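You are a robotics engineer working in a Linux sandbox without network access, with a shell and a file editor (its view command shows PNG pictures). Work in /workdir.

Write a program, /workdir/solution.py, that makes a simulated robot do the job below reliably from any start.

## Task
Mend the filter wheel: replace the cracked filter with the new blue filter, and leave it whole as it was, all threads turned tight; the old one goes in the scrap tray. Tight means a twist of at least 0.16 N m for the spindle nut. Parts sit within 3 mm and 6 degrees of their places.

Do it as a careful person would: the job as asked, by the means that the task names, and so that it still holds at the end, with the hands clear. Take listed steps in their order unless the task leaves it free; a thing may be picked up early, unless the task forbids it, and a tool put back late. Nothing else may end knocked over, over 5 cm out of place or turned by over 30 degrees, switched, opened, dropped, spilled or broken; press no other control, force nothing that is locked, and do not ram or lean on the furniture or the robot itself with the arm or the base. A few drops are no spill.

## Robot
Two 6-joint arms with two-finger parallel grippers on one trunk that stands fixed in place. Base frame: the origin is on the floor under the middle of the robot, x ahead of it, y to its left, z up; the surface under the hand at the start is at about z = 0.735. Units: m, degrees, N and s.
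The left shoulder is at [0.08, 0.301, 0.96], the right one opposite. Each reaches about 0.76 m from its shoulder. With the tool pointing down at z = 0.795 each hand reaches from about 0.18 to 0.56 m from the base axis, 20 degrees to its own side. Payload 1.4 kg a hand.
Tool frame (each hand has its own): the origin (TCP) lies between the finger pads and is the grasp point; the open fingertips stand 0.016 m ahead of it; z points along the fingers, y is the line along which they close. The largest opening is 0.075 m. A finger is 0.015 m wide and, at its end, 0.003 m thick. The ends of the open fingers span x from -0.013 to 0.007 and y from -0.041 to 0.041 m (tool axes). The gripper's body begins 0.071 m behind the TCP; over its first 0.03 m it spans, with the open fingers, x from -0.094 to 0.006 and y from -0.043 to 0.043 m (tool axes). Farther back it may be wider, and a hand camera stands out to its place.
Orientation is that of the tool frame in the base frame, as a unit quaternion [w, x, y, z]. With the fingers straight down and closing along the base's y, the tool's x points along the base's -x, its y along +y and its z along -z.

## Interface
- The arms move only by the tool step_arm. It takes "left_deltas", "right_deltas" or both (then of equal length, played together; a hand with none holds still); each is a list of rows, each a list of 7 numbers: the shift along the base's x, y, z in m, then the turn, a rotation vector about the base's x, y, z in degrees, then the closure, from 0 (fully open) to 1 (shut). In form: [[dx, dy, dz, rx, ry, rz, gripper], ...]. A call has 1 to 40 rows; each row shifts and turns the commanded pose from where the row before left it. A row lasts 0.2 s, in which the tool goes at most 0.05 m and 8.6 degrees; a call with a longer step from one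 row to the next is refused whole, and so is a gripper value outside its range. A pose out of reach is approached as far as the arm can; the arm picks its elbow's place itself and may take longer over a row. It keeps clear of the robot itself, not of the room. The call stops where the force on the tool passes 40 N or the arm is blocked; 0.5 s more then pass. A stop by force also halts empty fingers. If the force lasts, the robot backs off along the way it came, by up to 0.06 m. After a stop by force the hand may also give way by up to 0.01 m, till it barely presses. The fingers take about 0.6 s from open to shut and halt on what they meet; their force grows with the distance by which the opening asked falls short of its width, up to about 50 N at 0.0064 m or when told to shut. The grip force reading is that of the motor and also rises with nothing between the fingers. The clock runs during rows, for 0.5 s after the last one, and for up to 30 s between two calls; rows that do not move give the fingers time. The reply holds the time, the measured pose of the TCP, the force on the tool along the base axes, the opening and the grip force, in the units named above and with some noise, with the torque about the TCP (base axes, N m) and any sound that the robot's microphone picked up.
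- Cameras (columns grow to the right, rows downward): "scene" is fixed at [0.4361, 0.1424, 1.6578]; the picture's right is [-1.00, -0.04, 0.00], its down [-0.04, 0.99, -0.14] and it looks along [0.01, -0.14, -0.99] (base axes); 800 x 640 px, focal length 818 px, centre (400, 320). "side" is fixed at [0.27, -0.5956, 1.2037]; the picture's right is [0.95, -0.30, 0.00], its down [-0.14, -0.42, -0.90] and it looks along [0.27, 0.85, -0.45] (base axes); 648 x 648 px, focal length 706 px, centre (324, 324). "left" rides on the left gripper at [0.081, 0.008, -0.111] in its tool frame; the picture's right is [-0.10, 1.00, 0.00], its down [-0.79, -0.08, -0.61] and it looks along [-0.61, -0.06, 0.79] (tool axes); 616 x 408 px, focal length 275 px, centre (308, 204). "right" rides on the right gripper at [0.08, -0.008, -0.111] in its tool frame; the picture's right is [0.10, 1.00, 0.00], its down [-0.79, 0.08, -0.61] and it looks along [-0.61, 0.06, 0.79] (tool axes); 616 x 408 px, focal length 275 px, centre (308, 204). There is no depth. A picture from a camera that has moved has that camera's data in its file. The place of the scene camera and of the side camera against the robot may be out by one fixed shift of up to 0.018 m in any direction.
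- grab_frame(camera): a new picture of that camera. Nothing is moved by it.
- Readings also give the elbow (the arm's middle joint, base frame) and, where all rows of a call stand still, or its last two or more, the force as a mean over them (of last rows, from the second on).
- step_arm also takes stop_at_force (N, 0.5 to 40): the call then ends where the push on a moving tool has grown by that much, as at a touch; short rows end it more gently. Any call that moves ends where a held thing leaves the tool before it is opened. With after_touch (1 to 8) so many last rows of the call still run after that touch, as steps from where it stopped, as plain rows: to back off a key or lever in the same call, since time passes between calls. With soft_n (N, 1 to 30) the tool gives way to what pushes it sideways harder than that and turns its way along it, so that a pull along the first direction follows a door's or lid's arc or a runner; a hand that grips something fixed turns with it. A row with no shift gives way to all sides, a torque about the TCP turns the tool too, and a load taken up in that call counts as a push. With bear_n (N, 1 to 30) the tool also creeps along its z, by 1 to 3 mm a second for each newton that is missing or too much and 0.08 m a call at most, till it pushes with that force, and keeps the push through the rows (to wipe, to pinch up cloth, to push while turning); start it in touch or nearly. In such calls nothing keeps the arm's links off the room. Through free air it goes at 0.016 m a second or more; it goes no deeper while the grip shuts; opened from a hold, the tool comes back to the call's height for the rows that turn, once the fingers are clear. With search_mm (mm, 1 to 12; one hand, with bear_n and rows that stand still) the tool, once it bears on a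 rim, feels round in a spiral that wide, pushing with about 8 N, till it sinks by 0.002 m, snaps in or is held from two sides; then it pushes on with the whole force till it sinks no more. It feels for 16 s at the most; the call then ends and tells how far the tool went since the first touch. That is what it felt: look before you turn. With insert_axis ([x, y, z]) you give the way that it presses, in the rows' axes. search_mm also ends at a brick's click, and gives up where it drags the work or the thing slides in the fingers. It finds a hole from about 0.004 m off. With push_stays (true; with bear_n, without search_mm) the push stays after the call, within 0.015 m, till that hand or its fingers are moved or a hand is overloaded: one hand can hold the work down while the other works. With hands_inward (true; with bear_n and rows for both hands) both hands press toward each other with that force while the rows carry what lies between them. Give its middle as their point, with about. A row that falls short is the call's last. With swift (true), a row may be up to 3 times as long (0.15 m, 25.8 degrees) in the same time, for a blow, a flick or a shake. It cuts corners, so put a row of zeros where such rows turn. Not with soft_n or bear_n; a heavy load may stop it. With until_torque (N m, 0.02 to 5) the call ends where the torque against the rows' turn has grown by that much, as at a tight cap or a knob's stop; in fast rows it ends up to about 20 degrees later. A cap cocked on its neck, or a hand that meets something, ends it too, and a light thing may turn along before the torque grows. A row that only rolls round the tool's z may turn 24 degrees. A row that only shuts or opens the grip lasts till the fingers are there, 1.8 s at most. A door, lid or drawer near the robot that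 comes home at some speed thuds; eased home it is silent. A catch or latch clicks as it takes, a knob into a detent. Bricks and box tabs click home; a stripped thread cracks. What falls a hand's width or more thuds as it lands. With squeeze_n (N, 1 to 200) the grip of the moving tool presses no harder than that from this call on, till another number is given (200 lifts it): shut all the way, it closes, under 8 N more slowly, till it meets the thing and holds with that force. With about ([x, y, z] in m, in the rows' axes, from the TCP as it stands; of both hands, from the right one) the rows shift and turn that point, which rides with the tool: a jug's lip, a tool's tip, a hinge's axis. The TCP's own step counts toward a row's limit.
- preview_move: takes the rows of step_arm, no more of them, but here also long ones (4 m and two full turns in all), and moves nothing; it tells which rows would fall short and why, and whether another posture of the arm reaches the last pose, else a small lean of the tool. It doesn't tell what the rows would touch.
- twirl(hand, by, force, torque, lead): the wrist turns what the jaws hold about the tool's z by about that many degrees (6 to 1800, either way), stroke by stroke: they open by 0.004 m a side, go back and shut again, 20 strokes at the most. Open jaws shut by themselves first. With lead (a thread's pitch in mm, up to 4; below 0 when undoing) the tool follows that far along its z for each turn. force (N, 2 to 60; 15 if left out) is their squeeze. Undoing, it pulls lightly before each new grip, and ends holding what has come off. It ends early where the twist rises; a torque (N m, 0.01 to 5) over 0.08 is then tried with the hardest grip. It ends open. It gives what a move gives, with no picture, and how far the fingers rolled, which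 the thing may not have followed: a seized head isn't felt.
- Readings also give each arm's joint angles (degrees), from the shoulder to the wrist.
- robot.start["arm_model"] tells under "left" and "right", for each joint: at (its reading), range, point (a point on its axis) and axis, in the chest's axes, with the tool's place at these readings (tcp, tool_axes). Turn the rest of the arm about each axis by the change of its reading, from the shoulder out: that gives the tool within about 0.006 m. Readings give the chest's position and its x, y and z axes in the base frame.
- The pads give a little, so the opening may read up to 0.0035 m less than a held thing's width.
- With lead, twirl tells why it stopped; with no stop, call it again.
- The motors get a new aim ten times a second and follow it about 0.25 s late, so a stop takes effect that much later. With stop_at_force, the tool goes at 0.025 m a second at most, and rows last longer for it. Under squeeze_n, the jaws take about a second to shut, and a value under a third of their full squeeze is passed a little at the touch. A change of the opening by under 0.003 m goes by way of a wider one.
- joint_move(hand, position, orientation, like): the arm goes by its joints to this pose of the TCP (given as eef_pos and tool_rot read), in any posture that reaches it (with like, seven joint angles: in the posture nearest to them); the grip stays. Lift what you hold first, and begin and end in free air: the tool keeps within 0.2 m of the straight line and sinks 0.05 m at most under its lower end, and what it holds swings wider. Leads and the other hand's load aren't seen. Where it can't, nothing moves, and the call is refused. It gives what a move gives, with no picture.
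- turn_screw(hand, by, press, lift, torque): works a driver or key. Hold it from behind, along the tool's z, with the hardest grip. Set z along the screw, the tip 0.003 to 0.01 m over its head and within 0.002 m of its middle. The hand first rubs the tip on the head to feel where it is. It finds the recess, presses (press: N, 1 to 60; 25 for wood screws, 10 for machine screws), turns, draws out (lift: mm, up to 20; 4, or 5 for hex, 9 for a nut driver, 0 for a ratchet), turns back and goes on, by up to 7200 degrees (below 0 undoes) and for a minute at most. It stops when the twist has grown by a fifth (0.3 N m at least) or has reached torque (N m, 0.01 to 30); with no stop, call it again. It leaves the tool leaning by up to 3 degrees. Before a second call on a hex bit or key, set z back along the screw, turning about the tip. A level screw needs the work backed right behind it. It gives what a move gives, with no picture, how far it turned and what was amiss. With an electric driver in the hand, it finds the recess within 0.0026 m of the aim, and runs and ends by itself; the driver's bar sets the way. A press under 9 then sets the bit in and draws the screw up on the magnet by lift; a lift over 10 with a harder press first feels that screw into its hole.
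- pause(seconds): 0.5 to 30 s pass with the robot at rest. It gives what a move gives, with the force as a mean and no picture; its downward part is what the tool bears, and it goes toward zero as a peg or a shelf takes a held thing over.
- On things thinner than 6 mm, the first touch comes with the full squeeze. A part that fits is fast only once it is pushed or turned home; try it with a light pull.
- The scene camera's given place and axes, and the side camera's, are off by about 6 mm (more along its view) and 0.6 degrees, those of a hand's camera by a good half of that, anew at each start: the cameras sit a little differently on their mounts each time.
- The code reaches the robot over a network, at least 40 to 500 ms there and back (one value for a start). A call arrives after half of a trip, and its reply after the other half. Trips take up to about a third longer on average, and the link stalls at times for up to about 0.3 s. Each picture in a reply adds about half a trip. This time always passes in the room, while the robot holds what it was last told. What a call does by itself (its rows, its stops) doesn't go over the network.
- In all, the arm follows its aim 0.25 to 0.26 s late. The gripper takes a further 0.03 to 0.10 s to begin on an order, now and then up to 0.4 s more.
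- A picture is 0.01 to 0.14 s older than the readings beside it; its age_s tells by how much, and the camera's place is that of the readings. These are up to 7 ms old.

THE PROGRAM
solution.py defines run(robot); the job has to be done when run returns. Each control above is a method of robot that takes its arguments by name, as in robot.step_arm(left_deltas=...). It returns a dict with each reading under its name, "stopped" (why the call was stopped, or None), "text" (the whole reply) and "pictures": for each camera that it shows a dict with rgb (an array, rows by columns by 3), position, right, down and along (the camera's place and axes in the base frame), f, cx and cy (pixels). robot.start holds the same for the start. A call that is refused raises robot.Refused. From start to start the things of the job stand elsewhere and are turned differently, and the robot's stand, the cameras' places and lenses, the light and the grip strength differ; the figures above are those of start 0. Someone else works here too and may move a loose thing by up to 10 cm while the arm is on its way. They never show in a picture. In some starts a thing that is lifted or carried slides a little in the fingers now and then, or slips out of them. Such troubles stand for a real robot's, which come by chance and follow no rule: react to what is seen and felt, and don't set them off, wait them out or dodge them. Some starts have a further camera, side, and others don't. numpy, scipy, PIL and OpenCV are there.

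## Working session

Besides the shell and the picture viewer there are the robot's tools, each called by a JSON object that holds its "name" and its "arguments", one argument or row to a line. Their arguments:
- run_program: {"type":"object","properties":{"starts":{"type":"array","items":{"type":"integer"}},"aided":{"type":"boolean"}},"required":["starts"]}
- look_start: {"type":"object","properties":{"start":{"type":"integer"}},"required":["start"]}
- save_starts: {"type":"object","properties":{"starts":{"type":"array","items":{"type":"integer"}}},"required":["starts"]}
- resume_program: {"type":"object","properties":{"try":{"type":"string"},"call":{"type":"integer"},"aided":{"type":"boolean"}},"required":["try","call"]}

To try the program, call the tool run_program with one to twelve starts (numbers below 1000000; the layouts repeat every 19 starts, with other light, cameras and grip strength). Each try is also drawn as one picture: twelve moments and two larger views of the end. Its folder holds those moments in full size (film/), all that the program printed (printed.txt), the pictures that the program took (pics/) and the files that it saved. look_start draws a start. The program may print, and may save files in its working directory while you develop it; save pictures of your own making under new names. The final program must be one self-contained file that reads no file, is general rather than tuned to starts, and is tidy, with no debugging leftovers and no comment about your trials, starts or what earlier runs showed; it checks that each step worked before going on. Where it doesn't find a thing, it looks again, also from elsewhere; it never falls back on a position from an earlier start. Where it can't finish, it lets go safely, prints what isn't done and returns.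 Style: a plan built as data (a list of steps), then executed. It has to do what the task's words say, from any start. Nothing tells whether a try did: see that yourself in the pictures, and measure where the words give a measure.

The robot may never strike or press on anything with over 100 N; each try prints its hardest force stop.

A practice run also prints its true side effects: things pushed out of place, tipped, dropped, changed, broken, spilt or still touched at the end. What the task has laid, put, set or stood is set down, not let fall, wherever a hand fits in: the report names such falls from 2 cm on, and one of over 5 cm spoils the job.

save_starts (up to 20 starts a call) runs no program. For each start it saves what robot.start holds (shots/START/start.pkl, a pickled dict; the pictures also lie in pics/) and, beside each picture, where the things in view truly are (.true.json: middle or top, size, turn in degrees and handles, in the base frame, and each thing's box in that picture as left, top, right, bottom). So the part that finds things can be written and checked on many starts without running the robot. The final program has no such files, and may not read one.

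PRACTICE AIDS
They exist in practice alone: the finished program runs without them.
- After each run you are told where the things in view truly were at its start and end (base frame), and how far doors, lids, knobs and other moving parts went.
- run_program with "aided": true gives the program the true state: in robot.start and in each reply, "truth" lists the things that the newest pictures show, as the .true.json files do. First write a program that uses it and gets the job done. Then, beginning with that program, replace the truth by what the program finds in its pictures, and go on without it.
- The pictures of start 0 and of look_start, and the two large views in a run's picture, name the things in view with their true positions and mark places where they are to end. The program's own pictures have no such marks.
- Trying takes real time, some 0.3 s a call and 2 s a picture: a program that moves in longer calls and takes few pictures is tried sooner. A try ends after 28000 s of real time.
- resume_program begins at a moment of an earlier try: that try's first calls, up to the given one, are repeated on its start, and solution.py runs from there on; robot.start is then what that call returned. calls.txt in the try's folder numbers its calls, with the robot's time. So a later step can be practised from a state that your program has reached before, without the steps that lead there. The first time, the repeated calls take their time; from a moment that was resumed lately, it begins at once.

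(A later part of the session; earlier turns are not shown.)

```bash
cd /workdir && cat src/b_vision.py src/d_shapes.py src/e_things.py
```

```text
# ---------------------------------------------------------------- pictures

class View:
    """A picture with its camera; `fingers` masks what the hand itself hides."""

    def __init__(self, picture, camera=None):
        axes = np.array([picture["right"], picture["down"], picture["along"]]).T
        self.given = pose(Rotation.from_matrix(axes).as_matrix(), picture["position"])
        self.camera = self.given if camera is None else camera
        self.rgb = np.asarray(picture["rgb"])
        self.image = cv2.GaussianBlur(self.rgb.astype(np.float32), (0, 0), 0.6)
        self.focal = picture["f"]
        self.centre = np.array([picture["cx"], picture["cy"]]) - 0.5
        self.fingers = np.zeros(self.rgb.shape[:2], np.uint8)

    @property
    def eye(self):
        return self.camera[:3, 3]

    def project(self, points):
        local = (np.asarray(points) - self.eye) @ self.camera[:3, :3]
        return local[..., :2] / np.maximum(local[..., 2:], 1e-3) * self.focal + self.centre

    def normals(self, points, tangents):
        along = unit(self.project(points + 1e-4 * tangents) - self.project(points))
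        return np.stack([along[..., 1], -along[..., 0]], -1)

    def shows(self, pixels, margin=4):
        size = np.array(self.rgb.shape[1::-1])
        inside = ((pixels > margin) & (pixels < size - 1 - margin)).all(-1)
        index = np.clip(pixels, 0, size - 1).astype(int)
        return inside & (self.fingers[index[..., 1], index[..., 0]] == 0)

    def sample(self, pixels, image=None, fast=False):
        pixels = np.asarray(pixels, np.float32)
        flat = pixels.reshape(-1, pixels.shape[-2], 2)
        image = self.image if image is None else image
        values = cv2.remap(image, flat[..., 0], flat[..., 1], cv2.INTER_LINEAR if fast else cv2.INTER_CUBIC,
                           borderMode=cv2.BORDER_REPLICATE)
        return values.reshape(pixels.shape[:-1] + image.shape[2:])

    def brightness(self, points):
        """On a logarithmic scale, from the picture as sharp as it came."""
        return np.log(self.sample(self.project(points), self.rgb.astype(np.float32)).mean(-1).clip(0) + 9)

    @cached_property
    def table(self):
        """Mask of the bare table top: the largest smooth, colourless region."""
        level = np.log(cv2.GaussianBlur(self.image, (0, 0), 1.0) + 8)
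        slope = np.hypot(cv2.Sobel(level, -1, 1, 0), cv2.Sobel(level, -1, 0, 1)).max(2) / 8
        smooth = (slope < 0.016) & (self.fingers == 0) & (np.ptp(level, axis=2) < 0.45)
        smooth = cv2.morphologyEx(smooth.astype(np.uint8), cv2.MORPH_OPEN, np.ones((3, 3), np.uint8))
        count, labels = cv2.connectedComponents(smooth, connectivity=4)
        pixels = self.project(BENCH)
        column, row = pixels[self.shows(pixels)].astype(int).T
        votes = np.bincount(labels[row, column], minlength=count + 1)
        votes[0] = 0
        return (labels == votes.argmax()) & (votes.max() > 0)

    @cached_property
    def colours(self):
        """Hue (degrees), saturation and brightness, with the table as the white."""
        white = np.median(self.image[self.table if self.table.sum() > 500 else self.fingers == 0], axis=0)
        return cv2.cvtColor(self.image / np.maximum(white, 1), cv2.COLOR_RGB2HSV)

    def coverage(self, mask, centres, radius):
        """Which share of a level circle about each centre the mask covers."""
        pixels = self.project(centres[:, None] + circle(radius, 0, spacing=radius)[0])
        return (self.sample(pixels, mask.astype(np.float32), fast=True) * self.shows(pixels)).mean(1)

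    def edges(self, pixels, normals, reach):
        """Offset and strength of the best edge within `reach` pixels along each normal."""
        steps = np.arange(-reach - 1, reach + 1.01, 0.5)
        across = np.c_[-normals[:, 1], normals[:, 0]][:, None]
        line = pixels[:, None] + steps[None, :, None] * normals[:, None]
        profile = sum(self.sample(line + side * across) for side in (-0.7, 0, 0.7)) / 3
        slope = norm(profile[:, 2:] - profile[:, :-2], axis=2)
        steps = steps[1:-1]
        inner = slope[:, 1:-1]
        peaks = (inner >= slope[:, :-2]) & (inner >= slope[:, 2:])
        merit = peaks * inner * np.exp(-0.5 * (steps[1:-1] / (0.8 * reach)) ** 2)
        rows, best = np.arange(len(pixels)), merit.argmax(1) + 1
        before, peak, after = (slope[rows, best + k] for k in (-1, 0, 1))
        offset = steps[best] + 0.25 * (before - after) / np.minimum(before - 2 * peak + after, -1e-6)
        return offset, peak * (merit.max(1) > 0)


NEAR, FAR, BACK = 1, -1, -2


def circle(radius, z, only=0, at=(0.0, 0.0), spacing=2.0 * MM):
    """Points, tangents and sides of a level edge; `only` keeps its NEAR or FAR half, or its BACK third."""
    count = int(np.clip(2 * np.pi * radius / spacing, 14, 110))
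    angle = np.arange(count) * 2 * np.pi / count
    cos, sin = np.cos(angle), np.sin(angle)
    return (np.c_[at[0] + radius * cos, at[1] + radius * sin, np.full(count, z)],
            np.c_[-sin, cos, np.zeros(count)], np.full(count, only))


def segment(start, end, count, only=0):
    start, end = np.array(start, float), np.array(end, float)
    share = (np.arange(count)[:, None] + 0.5) / count
    return start + share * (end - start), np.tile(unit(end - start), (count, 1)), np.full(count, only)


def joined(pieces):
    return tuple(np.concatenate(part) for part in zip(*pieces))


def hidden(points, eye, drums, slack=0.6 * MM):
    """Which points lie behind upright drums (x, y, radius, foot, top) as seen from `eye`."""
    ray = eye - points
    rise = np.where(abs(ray[:, 2]) < 1e-6, 1e-6, ray[:, 2])
    result = np.zeros(len(points), bool)
    for x, y, radius, foot, top in drums:
        levels = np.array([[foot + abs(slack) / 2], [top - slack]])
        enter, leave = np.sort(np.clip((levels - points[:, 2]) / rise, 0, 1), axis=0)
        off = points[:, :2] - (x, y)
        nearest = np.clip(-(off * ray[:, :2]).sum(1) / ((ray[:, :2] ** 2).sum(1) + 1e-12), enter, leave)
        result |= (leave > enter) & (norm(off + nearest[:, None] * ray[:, :2], axis=1) < radius - slack)
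    return result


class Shape:
    """A rigid thing: its edges, the drums that hide edges, drums whose flanks show, and
    further drums that only count as obstacles."""

    def __init__(self, edges, drums, flanks=(), walls=()):
        self.edges, self.drums, self.flanks, self.walls = map(list, (edges, drums, flanks, walls))
        self.solids = np.array(self.drums + self.flanks + self.walls)

    def __add__(self, other):
        return Shape(self.edges + other.edges, self.drums + other.drums,
                     self.flanks + other.flanks, self.walls + other.walls)

    def contour(self, eye):
        """All edge points and tangents, and which of them face an eye in the shape's frame."""
        pieces = list(self.edges)
        for x, y, radius, foot, top in self.flanks:
            distance = norm(eye[:2] - (x, y))
            if distance > 1.5 * radius:
                for side in (-1, 1):
                    angle = np.arctan2(eye[1] - y, eye[0] - x) + side * np.arccos(radius / distance)
                    u, v = x + radius * np.cos(angle), y + radius * np.sin(angle)
                    pieces.append(segment((u, v, foot), (u, v, top), max(2, int((top - foot) / (2.6 * MM)))))
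        points, tangents, only = joined(pieces)
        towards = (np.cross(tangents, UP) * unit((eye - points) * (1, 1, 0))).sum(1)
        facing = only * towards >= 1.3 * (only == BACK)
        return points, tangents, facing & ~hidden(points, eye, self.drums)

    def seen(self, view, place, others=()):
        points, tangents, seen = self.contour(carry(inv(place), view.eye))
        placed = carry(place, points)
        seen &= view.shows(view.project(placed))
        for shape, where in others:
            back = inv(where)
            seen &= ~hidden(carry(back, placed), carry(back, view.eye), shape.drums, -1.5 * MM)
        return points, tangents, seen

    def outline(self, view, place, others=()):
        """The edge points, with tangents, that the view shows of the thing at `place`."""
        points, tangents, seen = self.seen(view, place, others)
        return points[seen], tangents[seen]


class Tumbled(Shape):
    """A shape that `rest` turns over; `bulk` is an upright drum round it."""

    def __init__(self, shape, rest, bulk):
        super().__init__([], [bulk])
        self.inner, self.rest = shape, rest

    def contour(self, eye):
        points, tangents, facing = self.inner.contour(carry(inv(self.rest), eye))
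        return carry(self.rest, points), tangents @ self.rest[:3, :3].T, facing


@dataclass
class Fit:
    """A place found in a picture, the share and the number of outline points that matched,
    and the covariance of three turns and three shifts in the shape's axes."""
    place: np.ndarray
    share: float
    count: int
    doubt: np.ndarray


def nudged(place, change):
    return place @ pose(turn(change[:3]), change[3:])


def track(view, shape, guess, spread, others=(), reaches=(6, 5, 4, 3, 2, 2), start=None, yaw=None):
    """Fit a shape's edges to a picture. `spread` is the prior about `guess`: three turns
    (degrees) and three shifts (m), in the shape's own axes or in those of the heading `yaw`."""
    axes = np.kron(np.eye(2), np.eye(3) if yaw is None else guess[:3, :3].T @ turn(UP * yaw))
    prior = axes @ np.diag(np.array(spread, float) ** -2) @ axes.T
    relative = np.eye(4) if start is None else inv(guess) @ start
    change = np.r_[turn_of(relative[:3, :3]), relative[:3, 3]]
    probes = np.diag([1e-3] * 3 + [1e-6] * 3)
    for reach in reaches:
        place = nudged(guess, change)
        points, tangents = shape.outline(view, place, others)
        if len(points) < 10:
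            return Fit(guess, 0.0, 0, inv(prior))
        pixels = view.project(carry(place, points))
        normals = view.normals(carry(place, points), tangents @ place[:3, :3].T)
        offset, strength = view.edges(pixels, normals, reach)
        found = pixels + offset[:, None] * normals
        trust = np.clip((strength - 3) / 12, 0, 1)

        def misfit(trial):
            return ((view.project(carry(nudged(guess, trial), points)) - found) * normals).sum(1)

        base = misfit(change)
        slopes = np.array([(misfit(change + probe) - base) / probe.sum() for probe in probes]).T
        step = np.zeros(6)
        for _ in range(6):
            error = base + slopes @ step
            weight = trust / (1 + (error / (0.2 * reach)) ** 2) / 0.4 ** 2
            normal = slopes.T @ (weight[:, None] * slopes) + prior
            step = -np.linalg.solve(normal, slopes.T @ (weight * base) + prior @ change)
        change = change + step
    matched = (abs(base + slopes @ step) < 0.6) & (strength > 5)
    return Fit(nudged(guess, change), matched.mean(), int(matched.sum()), inv(normal))


def slide(view, shape, guess, span, others=()):
    """Slide a shape about a guess: how well it lies on edges at best, and where that is."""
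    points, tangents = shape.outline(view, guess, others)
    if len(points) < 15:
        return 0.0, guess
    pitch = 1.4 * norm(view.eye - guess[:3, 3]) / view.focal
    line = np.arange(-span, span + 1e-9, max(pitch, span / 22))
    grid = np.stack(np.meshgrid(line, line, 0), -1).reshape(-1, 3)
    thin = slice(None, None, 1 + len(points) // 120)
    points, tangents = carry(guess, points[thin]), tangents[thin] @ guess[:3, :3].T
    pixels, out = view.project(points + grid[:, None]), 1.3 * view.normals(points, tangents)
    step = norm(view.sample(pixels + out, fast=True) - view.sample(pixels - out, fast=True), axis=-1)
    score = (step / (step + 12) * view.shows(pixels)).mean(1)
    return score.max(), pose(at=grid[score.argmax()]) @ guess


def comb(view, shape, guess, span, yaws=(0,), others=()):
    """Slide and spin a shape about a guess: its best place for each yaw, the likeliest first."""
    found = [slide(view, shape, guess @ spun(yaw), span, others) for yaw in yaws]
    return [place for score, place in sorted(found, key=lambda pair: -pair[0]) if score]


# ---------------------------------------------------------------- the hand in its own picture

MOUNT = {"left": pose(turn([-28.488, -31.356, 91.734]), (0.0805, 0.0080, -0.1107)),
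         "right": pose(turn([-30.596, -27.718, 81.108]), (0.0805, -0.0078, -0.1106))}
FINGER = MM * np.array([[-41.9, 1.8, -27.0], [-7.6, -0.3, 11.5], [5.8, 0.2, 16.45],
                        [7.05, 2.7, 16.15], [7.2, 7.5, -11.9], [7.4, 21.7, -46.0]])
WRIST = np.array([-0.044, 0, -0.1663])
LENS = np.array([0.081, 0, -0.111])
BODY = np.array([-0.044, 0, -0.086])
PAD = np.array([0.0005, 0, 0.009])
FULL_OPENING = 0.0752


def finger_corners(side, opening):
    return (FINGER + (0, opening / 2, 0)) * (1, side, 1)


def finger_edges(opening):
    """Outline points of both fingers in the tool's frame; normals point off the finger."""
    pieces = []
    for side in (-1, 1):
        corners = finger_corners(side, opening)
        for k, count in enumerate((16, 6, 2, 12, 16)):
            points, tangents, _ = segment(corners[k], corners[k + 1], count)
            pieces.append((points, side * tangents))
    return joined(pieces)


def finger_skin():
    """Points all over one shut finger, about 3 mm apart."""
    corners = np.vstack([FINGER, MM * np.array([[-85, 2, -60], [7, 0, -60], [-60, 15, -60]])])
    shares = np.array([(a, b, 40 - a - b) for a in range(41) for b in range(41 - a)]) / 40
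    faces = ((1, 2, 3), (1, 3, 4), (0, 1, 4), (0, 4, 5), (0, 5, 8), (0, 6, 8), (0, 1, 2), (0, 2, 7), (0, 6, 7))
    points = np.vstack([FINGER] + [shares @ corners[list(face)] for face in faces])
    return points[np.unique(np.floor(points / (3.5 * MM)), axis=0, return_index=True)[1]]


SKIN = finger_skin()


def hand_points(opening):
    """Points on the fingers, the camera with its stalk, the body and the wrist, in the tool's frame."""
    cube = np.mgrid[-1:2, -1:2, -1:2].reshape(3, -1).T
    return np.vstack([(SKIN + (0, opening / 2, 0)) * (1, side, 1) for side in (-1, 1)]
                     + [LENS + cube * (0.011, 0.019, 0.011), np.linspace(LENS, LENS * UP, 8),
                        BODY + cube * (0.05, 0.043, 0.015), WRIST + 0.04 * unit(cube)])


def mask_fingers(view, tool, opening):
    height, width = view.fingers.shape
    lowest = height
    for side in (-1, 1):
        corners = view.project(carry(tool, finger_corners(side, opening)))
        lowest = min(lowest, corners[0, 1] - 3)
        feet = [(corners[-1, 0] + side * 70, corners[-1, 1] + 60), (corners[0, 0], height)]
        cv2.fillPoly(view.fingers, [np.int32(np.round(np.vstack([corners, feet])))], 1)
    view.fingers[int(lowest):, width // 6:-width // 8] = 1
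    view.fingers = cv2.dilate(view.fingers, np.ones((5, 5), np.uint8))


def find_mount(side, shots):
    """The camera's true place on the hand, from (picture, opening) pairs; None if unclear."""
    nominal = MOUNT[side]
< truncated lines 312-321 >
...read = np.array([0.25] * 3 + [2.5 * MM] * 3)
    probes = np.diag([1e-3] * 3 + [1e-6] * 3)

    def mounted(trial):
        return pose(turn(trial[:3]) @ nominal[:3, :3], nominal[:3, 3] + trial[3:])

    def pixels_at(trial):
        for view, _, _ in views:
            view.camera = mounted(trial)
        return [view.project(points) for view, points, _ in views]

    for reach in (4, 3, 2, 2, 2):
        pixels = pixels_at(change)
        normals = [view.normals(points, tangents) for view, points, tangents in views]
        found = [view.edges(p, n, reach) for (view, _, _), p, n in zip(views, pixels, normals)]
        offset, strength = (np.concatenate(part) for part in zip(*found))
        pixels, normals = np.vstack(pixels), np.vstack(normals)
        slopes = np.array([((np.vstack(pixels_at(change + probe)) - pixels) * normals).sum(1) / probe.sum()
                           for probe in probes]).T
        step = np.zeros(6)
        for _ in range(6):
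            weight = (strength > 10) / (1 + ((slopes @ step - offset) / (0.15 * reach)) ** 2) / 0.3 ** 2
            normal = slopes.T @ (weight[:, None] * slopes) + np.diag(spread ** -2.0)
            step = np.linalg.solve(normal, slopes.T @ (weight * offset) - change / spread ** 2)
        change = change + step
    matched = (abs(slopes @ step - offset) < 0.6) & (strength > 10)
    return mounted(change) if matched.mean() > 0.55 else None




# ---------------------------------------------------------------- shapes of the parts
# Each shape stands on its own origin; sizes are in millimetres.

def rim(radius, z, only=0, at=(0, 0), spacing=2.0):
    return circle(radius * MM, z * MM, only, np.multiply(at, MM), spacing * MM)


def drum(radius, foot, top, at=(0, 0)):
    return tuple(MM * np.array([*at, radius, foot, top]))


def oblong(half_x, half_y, z, only, cut=0.0):
    """The four edges of a level rectangle, each `cut` short of the corners."""
    corners = MM * np.array([(half_x * x, half_y * y, z) for x, y in CORNERS])
    return [segment(a + unit(b - a) * cut * MM, b - unit(b - a) * cut * MM, 30, only)
            for a, b in zip(np.roll(corners, 1, 0), corners)]


def fence(half_x, half_y, radius, top):
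    """A row of drums along a rectangle."""
    return [drum(radius, 0, top, point[:2] / MM) for point in joined(oblong(half_x, half_y, 0, 0))[0]]


def ring_shape(z=0.0, at=(0, 0), spacing=2.0):
    return Shape([rim(15.65, z, NEAR, at, spacing), rim(15.75, z + 13, FAR, at, spacing),
                  rim(12.4, z + 17, BACK, at, spacing)],
                 [drum(15.75, z, z + 13, at), drum(12.9, z + 13, z + 17.4, at)],
                 [drum(15.75, z + 1, z + 12, at)])


def open_module(vacant):
    """The module without its cover, and without the filter and ring of one slot."""
    collars = [drum(13.5, 32, 36, at) for at in SLOTS]
    wheel = PLATE + Shape([rim(9.75, 55.4)], [drum(9.7, 32, 55.4), drum(3, 55.4, 103)] + collars,
                          walls=[drum(6, 55.4, 103)])
    return sum((ring_shape(43, at, 2.5) for slot, at in enumerate(SLOTS) if slot != vacant), wheel)


PITCH, THREAD = 1 * MM, 6 * MM
CORNERS = [(-1, -1), (1, -1), (1, 1), (-1, 1)]
SLOTS = [45 * turn(UP * angle)[:2, 0] for angle in range(30, 360, 60)]
PLATE = Shape(oblong(79.8, 79.8, 20.5, FAR) + oblong(79.25, 79.25, 1.9, NEAR) + [rim(66, 31.5)]
              + [rim(3.8, 23.4, 0, (69.07 * x, 69.07 * y)) for x, y in CORNERS],
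              [drum(66, 26, 31.5)], walls=fence(70, 70, 10, 23))
SHUT_MODULE = PLATE + Shape([rim(64.05, 59.9, FAR)] + [rim(13.37, 60, 0, at, 3) for at in SLOTS],
                            [drum(64, 55, 59.9), drum(19.5, 60, 76), drum(23, 76, 90), drum(14, 90, 115)]
                            + [drum(17, 32, 56, at) for at in SLOTS])
NUT = Shape([rim(12.1, 18.3, spacing=1.5), rim(13.05, 7.3, NEAR, spacing=1.5), rim(3.4, 18.3)],
            [drum(12.1, 7, 18.3)], [drum(13.2, 8, 16)])
PULLEY = Shape([rim(22.2, 14), rim(22.25, 0.3, NEAR), rim(3.5, 14)], [drum(22.2, 0.3, 14)],
               [drum(22.6, 1, 13)])
COVER = Shape([rim(64, 4), rim(19, 19.75), rim(18.85, 4, NEAR), rim(3.6, 20)]
              + [rim(13.37, 4, 0, at, 2.5) for at in SLOTS],
              [drum(18.85, 4, 19.75), drum(64, 0, 4)], [drum(18.85, 5, 19)])
RING = ring_shape()
FILTER = Shape([rim(11.8, 0, NEAR, spacing=1.5), rim(12.05, 17.2, FAR, spacing=1.5),
                rim(10.9, 18, NEAR, spacing=1.5)], [drum(12, 0, 17.2)], [drum(12.2, 1, 14)])
NUT_ALL_ROUND = Shape([rim(12.7, 17.6), rim(13.05, 7.05), rim(8.05, 0), rim(3.3, 17.6), rim(3.3, 0)],
                      [drum(12.5, 7, 17.6), drum(8, 0, 8)], [drum(13, 8, 16), drum(8, 0, 5.3)])
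PULLEY_ALL_ROUND = Shape([rim(22.2, 14), rim(22.2, 0), rim(3.5, 14), rim(3.5, 0)], [drum(22.2, 0, 14)], PULLEY.flanks)
RING_ALL_ROUND = Shape([rim(15.65, 0), rim(15.75, 13), rim(12.4, 17)], RING.drums, RING.flanks)
FILTER_ALL_ROUND = Shape([rim(11.8, 0), rim(12.05, 17.2)], FILTER.drums, FILTER.flanks)
TRAY = Shape(oblong(55, 41.2, 25, FAR, 8) + oblong(54, 41.2, 1, NEAR, 8), [], walls=fence(53, 39, 2.5, 25))


# ---------------------------------------------------------------- the things, and finding them

@dataclass
class Berth:
    """A pose that rides on a base: the module, the tray, a hand, or the table (None).
    In a `keyed` one, a part that is not round has to keep to its heading."""
    base: object
    local: np.ndarray
    keyed: bool = False

    @property
    def place(self):
        return self.local if self.base is None else self.base.place @ self.local


@dataclass
class Grip:
    """How a part is held: the fingertips' height over its foot, the opening on the way to it,
    the width that it reads (all mm), and the squeeze (N)."""
    tips: float
    opening: float
    width: float
    squeeze: float


@dataclass(eq=False)
class Posture:
    """A way to rest. A part's place is always the upright frame on its footprint, and `rest` is its
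    own frame in that one. `waist`: how high the pads hold it if it has tumbled (mm)."""
    shape: Shape
    rest: np.ndarray
    period: float = 0
    waist: float = None


@dataclass(eq=False)
class Thing:
    """Sizes in mm. `period`: the turn after which it looks the same again, 0 if it is round.
    `seat`: its height in the module. `lead_in`: how far over the seat it meets its guide.
    `glass`: the least and the most colour that its glass shows. `right_way_up`: the test of a
    picture for a part whose outline is much the same on its head."""
    name: str
    shape: Shape
    radius: float
    height: float
    tint: object
    period: float = 0
    grip: Grip = None
    seat: float = 0
    lead_in: float = 0
    glass: tuple = None
    right_way_up: object = None
    at: Berth = None
    lost: bool = True
    fallen: bool = False

    def __post_init__(self):
        self.postures = [Posture(self.shape, np.eye(4), self.period)]
        self.rest_in(self.postures[0])

    def may_tumble(self, all_round, waist, reversible=False):
        """Add the postures on its side, with its top along x, and on its head."""
        lying = shift(-waist * MM, 0, self.radius * MM) @ pose(turn((0, 90, 0)))
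        bulk = drum(self.radius, 0, 2 * self.radius)
        self.postures.append(Posture(Tumbled(all_round, lying, bulk), lying, 180, self.radius))
        if not reversible:
            inverted, bulk = pose(turn((0, 180, 0)), UP * self.height * MM), drum(self.radius, 0, self.height)
            self.postures.append(Posture(Tumbled(all_round, inverted, bulk), inverted, 0, 10.5))

    def rest_in(self, posture):
        self.posture, self.shape, self.body, self.period = posture, posture.shape, posture.shape, posture.period

    @property
    def upright(self):
        return self.posture is self.postures[0]

    @property
    def lying(self):
        return not self.upright and self.period > 0

    @property
    def wide(self):
        """Whether it may come to rest leaning on something."""
        return bool(self.grip) and self.radius > 50

    @property
    def place(self):
        return self.at.place

    @property
    def base(self):
        return self.at and self.at.base

    def put_at(self, place, base=None):
        self.at = Berth(base, place if base is None else inv(base.place) @ place)
        self.lost = False

    def mask(self, view):
        return self.tint(*np.moveaxis(view.colours, 2, 0)) & ~view.table


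def coloured(wanted, tolerance):
    return lambda hue, saturation, value: (abs(wrap(hue - wanted)) < tolerance) & (saturation > 0.28)


def shaded(darkest, brightest):
    return lambda hue, saturation, value: ((darkest < value) & (value < brightest)
                                           & (saturation * value < 0.25))


def make_things():
    blue, filter_grip = coloured(220, 25), Grip(8.5, 34, 23.6, 24)
    things = {thing.name: thing for thing in (
        Thing("module", SHUT_MODULE, 88, 62, shaded(0, 9), 180),
        Thing("scrap tray", TRAY, 48, 25, coloured(0, 14), 180),
        Thing("new filter", FILTER, 12.5, 18, blue, 0, filter_grip, 32, 5, (0.2, 1), grooved),
        Thing("cracked filter", FILTER, 12.5, 18, blue, 0, filter_grip, 32, 5, (0, 0.3)),
        Thing("baffle ring", RING, 16, 17, shaded(0, 0.45), 0, Grip(3, 40, 30.6, 24), 43, 7, None, wide_below),
        Thing("wheel cover", COVER, 64, 20, shaded(0.3, 9), 60, Grip(7, 55, 36.7, 25), 56, 47),
        Thing("belt pulley", PULLEY, 22.5, 14, coloured(24, 14), 0, Grip(3.5, 62, 43.0, 24), 76, 27),
        Thing("spindle nut", NUT, 13, 18, shaded(0.35, 9), 0, Grip(3, 40, 24.7, 30), 96, 7))}
    things["new filter"].may_tumble(FILTER_ALL_ROUND, 11)
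    things["cracked filter"].may_tumble(FILTER_ALL_ROUND, 11, reversible=True)
    things["baffle ring"].may_tumble(RING_ALL_ROUND, 10.5)
    things["belt pulley"].may_tumble(PULLEY_ALL_ROUND, 10.5, reversible=True)
    things["spindle nut"].may_tumble(NUT_ALL_ROUND, 12.5)
    return things


def tint_share(view, thing, feet):
    """How much of the thing's colour shows where it would stand, for each of these feet."""
    mask = thing.mask(view)
    return np.mean([view.coverage(mask, feet + UP * high * thing.height * MM, wide * thing.radius * MM)
                    for wide, high in ((0.4, 0.5), (0.9, 0.15), (0.8, 0.9))], 0)


def looks_like(view, thing, place):
    """Whether the thing's colours show at this place. Glass, which may glare, is judged only in a new place."""
    anew = thing.glass and (thing.at is None or apart(place, thing.place) > 0.02)
    glass = glass_colour(view, carry(place, UP * thing.height * MM)) if anew else None
    return (tint_share(view, thing, place[None, :3, 3])[0] > 0.25
            and (glass is None or thing.glass[0] <= glass <= thing.glass[1]))


def likely_spots(view, thing, count=4):
    """Spots with the thing's colour on them and bare table round them, the likeliest first."""
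    radius = thing.radius * MM
    around = view.coverage(view.table, BENCH, 1.4 * radius + 0.02)
    score = tint_share(view, thing, BENCH) * np.minimum(around + 0.5, 2.5 * around).clip(0, 1)
    for _ in range(count):
        if score.max() < 0.25:
            return
        near = norm(BENCH - BENCH[score.argmax()], axis=1) < 1.5 * radius + CELL
        yield np.average(BENCH[near], 0, np.maximum(score[near] - 0.8 * score.max(), 0))
        score[near] = 0


def find_near(view, shape, place, spread, others):
    """Fit a shape that is a few millimetres from `place` at most; None if it is not there."""
    fits = [track(view, shape, place, spread, others, (4, 3, 2, 2), start)
            for start in comb(view, shape, place, 6 * MM, others=others) + [place]]
    best = max(fits, key=lambda fit: fit.share)
    return best if best.share > 0.55 and best.count > 30 else None


def search(view, thing, spread, others=(), accept=lambda fit: True):
    """Fit a thing that stands on the table: near its last place first, then anywhere."""
    def guesses():
        span, half = 0.011 + 0.3 * thing.radius * MM, thing.period / 2
        facing = np.eye(4)
        if thing.at:
            facing = levelled(thing.place, TABLE) if thing.lost else thing.place
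            yield 0.72, facing
            for height in (0, -8 * MM, 8 * MM) if half else (0,):
                for place in comb(view, thing.shape, raised(facing, height), span, (0, -4, 4) if half else (0,), others):
                    yield 0.5 if thing.grip and not thing.lost else 0.62, place
        for spot in likely_spots(view, thing):
            yaws = np.arange(-half, half, 4) if half else (0,)
            for place in comb(view, thing.shape, pose(facing[:3, :3], spot), span, yaws, others)[:4]:
                yield 0.62, place

    for least, guess in guesses():
        fit = track(view, thing.shape, guess, spread, others)
        for enough, height in ((0.8, spread[5]), (least, spread[5] + 3 * MM)):
            if 0.35 < fit.share <= enough:
                fit = track(view, thing.shape, guess, (*spread[:5], height), others, (8, 6, 5, 4, 3, 2, 2), fit.place)
        if fit.share > least and fit.count > 12 + thing.radius and accept(fit) and looks_like(view, thing, fit.place):
            return fit
    return None


def hunt(view, part, perches, span, others):
    """Guesses (posture, place) at a fallen part near any of these poses: the likeliest few of each posture."""
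    perches = perches[tint_share(view, part, perches[:, :3, 3]) > 0.1]
    for posture in part.postures[:2 if part.right_way_up else 3]:
        yaws = range(0, 360, 15) if posture.waist and posture.period else range(0, posture.period or 1, 4)
        found = [slide(view, posture.shape, perch @ spun(yaw), span, others) for perch in perches for yaw in yaws]
        for score, place in sorted(found, key=lambda pair: -pair[0])[:3 + len(yaws) // 6]:
            if score:
                yield posture, place


def grooved(view, place):
    """Whether a filter shows the thin dark ring that marks its upper face."""
    rings = np.multiply.outer(np.arange(8, 11.6, 0.25) * MM, circle(1, 0, spacing=0.17)[0])
    level = view.brightness(carry(place, UP * 18 * MM) + rings)
    return np.median((np.minimum(level[:-8], level[8:]) - level[4:-4]).max(0)) > 0.02


def wide_below(view, place):
    """Whether the table shows through a baffle ring as far back as it does with the wide end down."""
    back = unit((place[:3, 3] - view.eye) * (1, 1, 0))
    floor, wall = view.brightness(place[:3, 3] + np.multiply.outer(MM * np.array([range(9, 13), range(15, 19)]), back))
    return floor.mean() > wall.mean() + 0.03


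def glass_colour(view, centre):
    """Strength of the colour seen through a small level disc; None if the picture lacks it."""
    pixels = view.project(centre + np.vstack([circle(radius * MM, 0)[0] for radius in (1.5, 3, 4)]))
    if not view.shows(pixels).all():
        return None
    hue, saturation, _ = view.sample(pixels[None], view.colours, fast=True)[0].T
    return abs((saturation * np.exp(1j * np.radians(hue))).mean())
```

```bash
cd /workdir && cat src/g_scene.py src/f_arm.py
```

```text
# ---------------------------------------------------------------- what is where

# How far a fit may stray from its guess: three turns (degrees), three shifts (m).
ANY_WAY = (4, 4, 4, 20 * MM, 20 * MM, 20 * MM)
EXPECTED = (0.4, 0.4, 0.4, 3 * MM, 3 * MM, 1.5 * MM)
ON_TABLE = (0.5, 0.5, 5, 10 * MM, 10 * MM, 1 * MM)
FALLEN = (3, 3, 8, 6 * MM, 6 * MM, 3 * MM)
ON_AXIS = (0.7, 0.7, 2, 0.4 * MM, 0.4 * MM, 2 * MM)
JUST_SEEN = (0.5, 0.5, 2, 2 * MM, 2 * MM, 1.5 * MM)
JUST_GRIPPED = (0.3, 0.4, 2, 1.5 * MM, 1.5 * MM, 1 * MM)
STEADY = (0.2, 0.2, 0.5, 0.4 * MM, 0.4 * MM, 0.3 * MM)
SLID = (0.3, 3, 2, 3 * MM, 0.7 * MM, 3 * MM)

CLUTTER_HEIGHT = 0.045
CLASH, TOLERABLE = 100, 250


class Scene:
    """The things and the bare table, kept up to date from pictures. The module is the landmark
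    by which every camera is set right."""

    def __init__(self):
        self.things = make_things()
        self.module, self.tray = self.things["module"], self.things["scrap tray"]
        self.bare, self.viewed = np.zeros((2, len(BENCH)), bool)
        self.slot = None

    def seat_of(self, part):
        spot = SLOTS[self.slot] if part.seat < self.things["wheel cover"].seat else (0, 0)
        return Berth(self.module, shift(*np.multiply((*spot, part.seat), MM)), keyed=True)

    def assume_whole(self, slot):
        self.slot, self.module.body = slot, open_module(slot)
        for part in self.things.values():
            if part.grip and part.name != "new filter":
                part.put_at(self.seat_of(part).place, self.module)
        nut = self.things["spindle nut"]
        nut.put_at(raised(nut.place, -THREAD), self.module)

    def others(self, thing):
        return [other for other in self.things.values() if other is not thing and not other.lost]

    def screens(self, thing):
        """What may hide a thing's edges."""
        return [(other.body, other.place) for other in self.others(thing)]

    def sight_module(self, view, aligned):
        """Fit the module. Where the camera is known well, its fixed parts alone count."""
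        module, screens = self.module, self.screens(self.module)
        expected = aligned and not module.lost
        if expected and (fit := find_near(view, module.body, module.place, EXPECTED, screens)):
            return fit
        shut = self.slot is None or self.things["wheel cover"].base is module
        module.shape = SHUT_MODULE if shut else module.body
        fit = search(view, module, ANY_WAY, () if shut else screens)
        if fit is None:
            return None
        afar = expected and apart(fit.place, module.place) > 0.015
        if module.lost or afar and abs(fit.place[2, 3] - TABLE) < 0.007 and tilt_of(fit.place) < 1.5:
            module.put_at(levelled(fit.place, TABLE))
        elif expected:
            fixed = None if afar else find_near(view, module.body, fit.place, ANY_WAY, screens)
            return fixed or (fit if fit.share > 0.8 else None)
        return fit

    def observe(self, camera):
        """A new picture. If the module shows in it, it sets the camera right (`view.sure`)."""
        view, fit = camera.look(), None
        if self.module.lost or camera.faces(view, self.module.place):
            fit = self.sight_module(view, camera.aligned)
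        if fit:
            camera.align(view, fit, self.module.place)
        view.sure = fit is not None
        return view

    def map_table(self, view):
        self.bare |= view.coverage(view.table, BENCH, 2 * MM) > 0.9
        self.viewed |= view.shows(view.project(BENCH))

    def locate(self, view, thing):
        """Bring a thing's place up to date; tells whether the picture shows it."""
        if not thing.lost:
            return (self.locate_seated if thing.base is self.module else self.locate_loose)(view, thing)
        return bool(thing.grip and thing.at) and self.locate_seated(view, thing) or self.locate_loose(view, thing)

    def keep_sight(self, view, part):
        """As `locate`, for a part that the same camera saw a moment ago from close by."""
        if part.base is not self.module:
            fit = max((track(view, part.shape, part.place, JUST_SEEN, self.screens(part), (4, 3, 2, 2),
                             raised(part.place, height * MM)) for height in (0, -2.5, 2.5)), key=lambda fit: fit.share)
            if fit.share > 0.55:
                self.settle(part, fit.place)
                return True
        return self.locate(view, part)

    def locate_seated(self, view, part):
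        guesses, seat = [part.place], self.seat_of(part).place
        if part.lost:
            upright = pose(levelled(part.place, 0)[:3, :3], seat[:3, 3])
            guesses = [raised(upright, height * MM) for height in (0, -4, 4, part.lead_in)]
        fits = [(track(view, part.shape, guess, ON_AXIS, self.screens(part)), guess) for guess in guesses]
        fit, guess = max(fits, key=lambda pair: pair[0].share)
        clear = fit.share > (0.65 if part.lost else 0.5)
        likely = fit.share > 0.3 and looks_like(view, part, fit.place)
        shows = clear and likely and view.sure if part.lost else clear or likely
        if shows and clear and view.sure:
            part.put_at(raised(guess, fit.place[2, 3] - guess[2, 3]), self.module)
        return shows

    def locate_loose(self, view, thing):
        def unclaimed(fit):
            if thing.fallen and apart(fit.place, thing.place) < 0.015:
                return True
            return all(apart(fit.place, other.place) > 0.8 * other.radius * MM for other in self.others(thing)
                       if not isinstance(other.base, Arm) and self.tray not in (thing, other, thing.base)
                       or other is self.module)

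        fit = search(view, thing, ON_TABLE, self.screens(thing), unclaimed)
        if fit:
            place, ray = fit.place, fit.place[:3, 3] - view.eye
            if thing is self.tray or norm(ray) > 0.25 and not thing.fallen:
                place = pose(at=ray * (TABLE - place[2, 3]) / ray[2]) @ place
            self.settle(thing, place)
        return fit is not None

    def settle(self, thing, place):
        binned = thing.grip and not self.tray.lost and in_tray(self.tray.place, place)
        leaning = thing.wide and tilt_of(place) > 5
        thing.put_at(place if leaning else levelled(place, place[2, 3]), self.tray if binned else None)

    def ledges(self, part, spots):
        """The height of what is under each of these spots."""
        drums = self.obstacles(part)[0]
        under = norm(spots[:, None, :2] - drums[:, :2], axis=2) < drums[:, 2]
        on_plate = (abs(carry(inv(self.module.place), spots)[:, :2]) < 0.08).all(1)
        return np.maximum((under * drums[:, 3]).max(1), TABLE + 0.0205 * on_plate)

    def perch(self, part, spot):
        """The pose in which a part would come to rest over a spot: as low as what is under it allows."""
        if not part.wide:
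            return shift(*spot[:2], self.ledges(part, spot[None])[0])
        underside = np.vstack([rim(share * part.radius, 0, spacing=6)[0] for share in (0.4, 0.7, 1)])
        *slope, height = linprog(UP, -(underside + UP), -self.ledges(part, spot + underside), bounds=(None, None)).x
        normal = unit(UP - (*slope, 0))
        return pose(turn(unit(np.cross(UP, normal)) * np.degrees(np.arccos(normal[2]))), (*spot[:2], height))

    def is_new(self, spot, part):
        """Whether nothing was seen on a spot before, and no other thing has been put there."""
        return ((self.bare | ~self.viewed)[norm(BENCH - spot, axis=1) < 0.016].mean() > 0.4
                and all(norm(spot[:2] - other.place[:2, 3]) > other.radius * MM for other in self.others(part)))

    def identify(self, views, part, spot, span):
        """Tell a fallen part's posture and place from close pictures of a spot; False if it is not there."""
        line, screens = np.arange(-span, span + MM, 0.02), self.screens(part)
        perches = np.array([self.perch(part, spot + (x, y, 0)) for x, y in product(line, line)])
        best, found = 0.5, None
        for posture, guess in (guess for view in views for guess in hunt(view, part, perches, 0.014, screens)):
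            fits = [track(view, posture.shape, slide(view, posture.shape, guess, 7 * MM, screens)[1], FALLEN, screens)
                    for view in views]
            place, count = max(fits, key=lambda fit: fit.share).place, sum(fit.count for fit in fits)
            merit = count / (15 + sum(fit.count / max(fit.share, 0.01) for fit in fits))
            if not part.lost and posture is part.posture and (not part.lying or angle_between(guess, part.place) < 45):
                merit += 0.08
            if merit > best and count > 60 and place[2, 3] > self.perch(part, place[:3, 3])[2, 3] - 0.015 and all(
                    tint_share(view, part, fit.place[None, :3, 3])[0] > 0.25 for view, fit in zip(views, fits)):
                best, found = merit, (posture, place, [fit.place for fit in fits])
        part.lost = found is None
        if found:
            posture, place, places = found
            part.rest_in(posture)
            self.settle(part, place)
            if part.upright and part.right_way_up and not any(map(part.right_way_up, views, places)):
                part.rest_in(part.postures[-1])
        return not part.lost

    def room(self, ignoring=None):
        """For each cell of the table, the distance to the nearest thing or unseen place."""
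        bare = np.pad(self.bare.reshape(GRID.shape[1:]).astype(np.uint8), 1)
        room = CELL * cv2.distanceTransform(bare, cv2.DIST_L2, 5)[1:-1, 1:-1].ravel() + 0.015
        for thing in self.others(ignoring):
            if not isinstance(thing.base, Arm):
                outer = (1.3 if thing.period == 180 else 1) * thing.radius * MM
                room = np.minimum(room, norm(BENCH[:, :2] - thing.place[:2, 3], axis=1) - outer)
        return room

    def obstacles(self, ignoring=None):
        """Drums (x, y, radius, top) of the known things, and of whatever else is on the table."""
        known, unknown = [], ~self.bare
        for thing in self.things.values():
            if thing.lost or isinstance(thing.base, Arm):
                continue
            unknown &= norm(BENCH[:, :2] - thing.place[:2, 3], axis=1) > 1.3 * thing.radius * MM + 0.025
            if thing is not ignoring:
                solids = thing.body.solids
                tops = carry(thing.place, solids[:, [0, 1, 4]])
                known.append(np.c_[tops[:, :2], solids[:, 2], tops[:, 2]])
        rest = BENCH[unknown]
        return np.vstack(known), np.c_[rest[:, :2], np.full(len(rest), 0.003), rest[:, 2] + CLUTTER_HEIGHT]


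def in_tray(tray, place):
    return (abs((inv(tray) @ place)[:2, 3]) < (0.05, 0.037)).all()


def gaps(points, drums, within=0.03):
    """How near the points come to each of the drums that are close at all."""
    points = points[points[:, 2] < drums[:, 3].max(initial=0) + within]
    if not len(points):
        return np.zeros(0)
    margin = drums[:, 2:3] + within
    drums = drums[((drums[:, :2] > points[:, :2].min(0) - margin)
                   & (drums[:, :2] < points[:, :2].max(0) + margin)).all(1)]
    level = norm(points[:, None, :2] - drums[:, :2], axis=2) - drums[:, 2]
    return np.maximum(level, points[:, None, 2] - drums[:, 3]).min(0)


def grasp(part, place, yaw, lean):
    """The tool pose that holds a part resting at `place`; one that lies is held across its axis."""
    if part.lying:
        yaw = yaw + wrap(heading(place[:3, 0]) - yaw, 180)
    rot = tool_turn(yaw, lean)
    if not part.upright:
        return pose(rot, place[:3, 3] + UP * part.posture.waist * MM - rot @ PAD)
    ahead = np.clip((lean - 28) / 5, -4, 2.5)
    tips = turn(UP * yaw) @ (ahead * MM, 0, part.grip.tips * MM)
    return place @ spun(-heading(place[:3, 0])) @ pose(rot, tips - rot @ (FINGER[2] * (1, 0, 1)))


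def trunk_gap(tool):
    return carry(tool, [WRIST, LENS])[:, 0].min() - 0.185


def awkwardness(arm, tool, part, obstacles, headroom):
    """What speaks against working at this pose: little reach left, and things close by."""
    slack = min(arm.slack(tool), arm.slack(raised(tool, headroom)) + 3)
    if slack < 0 or abs(yaw_of(tool)) > 90 + 10 * part.lying or trunk_gap(tool) < 0:
        return np.inf
    points = carry(tool, np.vstack([hand_points(gap * MM) for gap in (part.grip.opening, part.grip.width)]))
    known, unknown = (gaps(points, drums) for drums in obstacles)
    clash = max(5 - slack, -0.5 - known.min(initial=1) / MM)
    crowding = (np.clip(1 - np.sort(known)[:6] / 0.012, 0, 1) ** 2).sum()
    crowding += 4 * np.clip(1 - unknown.min(initial=1) / 0.012, 0, 1) + np.clip(1 - trunk_gap(tool) / 0.02, 0, 1)
    aside = abs(wrap(yaw_of(tool) - heading(tool[:3, 3] - ARM_FOOT[arm.side])))
    return (CLASH + 40 * clash if clash > 0 else 0) + 2 * crowding + max(0, 14 - slack) / 4 + (aside / 70) ** 2


# ---------------------------------------------------------------- cameras and arms

class Mishap(Exception):
    """A step went wrong in a way that another attempt may mend."""


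class FixedCamera:
    def __init__(self, robot, name):
        self.robot, self.name, self.camera = robot, name, None

    @property
    def aligned(self):
        return self.camera is not None

    def faces(self, view, place):
        return True

    def look(self):
        return View(self.robot.grab_frame(camera=self.name)["pictures"][self.name], self.camera)

    def align(self, view, fit, place):
        self.camera = view.camera = place @ inv(fit.place) @ view.camera


class Arm:
    """One arm with its hand and camera. All poses are true ones, not readings."""

    def __init__(self, robot, side):
        self.robot, self.side = robot, side
        self.calibration = Calibration(side)
        self.mount = None
        self.closure = 0.0
        self.load = None
        self.home = pose(tool_turn(0, 0), (0.27, 0.42 if side == "left" else -0.42, 0.98))
        self.note(robot.start)

    def note(self, reply):
        w, x, y, z = reply[self.side + "_tool_rot"]
        self.reading = pose(Rotation.from_quat([x, y, z, w]).as_matrix(), reply[self.side + "_eef_pos"])
        self.opening = reply[self.side + "_grip_width"]
        self.twist = reply[self.side + "_wrist_torque"][2]
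        self.stopped = reply.get("stopped")

    @property
    def place(self):
        return self.calibration.truth(self.reading)

    @property
    def aligned(self):
        return len(self.calibration.sightings) >= 3

    def slack(self, tool):
        return joint_slack(self.side, tool @ inv(self.calibration.truth(tool)) @ tool)

    def within_reach(self, tool):
        """This pose, leaning further out if the arm needs that to get there with ease."""
        across = np.cross(unit((tool[:3, 3] - ARM_FOOT[self.side]) * (1, 1, 0)), UP)
        options = (pose(turn(across * more) @ tool[:3, :3], tool[:3, 3]) for more in range(0, 45, 3))
        return max(options, key=lambda option: min(self.slack(option), 10))

    def send(self, rows, **options):
        rows = [[float(value) for value in (*row, self.closure)] for row in rows]
        self.note(self.robot.step_arm(**{self.side + "_deltas": rows}, **options))
        if self.load and self.opening < (self.load.grip.width - 7) * MM:
            part, self.load = self.load, None
            part.put_at(part.place)
            part.lost = part.fallen = True
            raise Mishap(f"the {part.name} slipped out of the fingers")

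    def follow(self, poses, **options):
        """Change the command by as much as these poses differ from one to the next."""
        readings = [self.calibration.reading(place) for place in poses]
        self.send([(*(b[:3, 3] - a[:3, 3]), *turn_of(b[:3, :3] @ a[:3, :3].T))
                   for a, b in zip(readings, readings[1:])], **options)

    def move(self, goal, pace=0.025, **options):
        """Go straight to a pose, `pace` metres a row."""
        start = self.place
        rows = max(norm(goal[:3, 3] - start[:3, 3]) / pace, angle_between(goal, start) / 7)
        self.follow([start] + between(start, goal, min(int(rows) + 1, 40)), **options)
        if self.stopped:
            raise Mishap(f"the {self.side} arm was stopped: {self.stopped}")

    def circle(self, axis, degrees, pitch=0.0, pace=7.5, **options):
        """Turn about an upright axis, `pace` degrees a row, following a thread of this pitch."""
        start = self.place
        self.follow([raised(axis @ spun(angle) @ inv(axis) @ start, pitch * angle / 360)
                     for angle in np.linspace(0, degrees, 1 + int(np.ceil(abs(degrees) / pace)))], **options)

    def feel(self, distance, stride=2 * MM, limit=2.2 * MM):
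        """Go straight up (or down, if negative) in short strides, as long as the hand keeps up.
        Takes back what it fell behind by, and tells whether it got all the way."""
        count = int(np.ceil(abs(distance) / stride))
        stride, aim, lag = distance / count, self.place, 0.0
        for _ in range(count):
            before = self.place[2, 3]
            self.follow([aim, raised(aim, stride)])
            aim = raised(aim, stride)
            lag = max(0.0, 0.9 * lag + abs(stride) - np.sign(stride) * (self.place[2, 3] - before))
            if lag > limit or self.stopped:
                self.follow([aim, raised(aim, -np.sign(stride) * lag)])
                return False
        return True

    def jiggle(self, axis, press=2.5 * MM, sway=2.4 * MM):
        """Press down lightly while swaying and twisting about an axis; tells whether the hand sank."""
        start = self.place
        path = [pose(at=turn(UP * angle / 8) @ (sway * np.sin(np.radians(angle)), 0, -press))
                @ axis @ spun(2.5 * np.sin(np.radians(angle / 2))) @ inv(axis) @ start
                for angle in np.linspace(0, 1440, 39)]
        self.follow([start] + path)
        sunk = start[2, 3] - self.place[2, 3]
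        self.follow([start, raised(start, max(0, press - sunk))])
        return sunk > 0.55 * press

    def jaws(self, opening, **options):
        self.closure = float(np.clip(1 - opening / FULL_OPENING, 0, 1))
        self.send([np.zeros(6)], **options)

    def picture(self):
        return self.robot.grab_frame(camera=self.side)["pictures"][self.side]

    def find_camera(self):
        """Learn how the camera sits on the hand, from the fingers in its picture."""
        shots = []
        for opening in (0.03, 0.075):
            self.jaws(opening)
            shots.append((self.picture(), self.opening))
        self.mount = find_mount(self.side, shots)
        return self.mount is not None

    def faces(self, view, place):
        """Whether a place is seen well: from close by, or from high up and not at the picture's margin."""
        central = abs(view.project(place[:3, 3] + 0.03 * UP) - view.centre) < (125, 170)
        return apart(self.place, place) < 0.07 or central.all() and self.place[2, 3] > TABLE + 0.14

    def look(self):
        view = View(self.picture(), self.place @ self.mount)
        mask_fingers(view, self.place, self.opening)
        return view

    def align(self, view, fit, place):
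        """Learn from a landmark that stands at `place` but was seen as `fit`."""
        spread = np.kron(np.eye(2), place[:3, :3])
        spread[3:, :3] = np.radians(np.cross(place[:3, :3].T, self.place[:3, 3] - place[:3, 3]).T)
        self.calibration.learn(self.reading, place @ inv(fit.place) @ self.place, 2 * spread @ fit.doubt @ spread.T)
        view.camera = self.place @ self.mount
```

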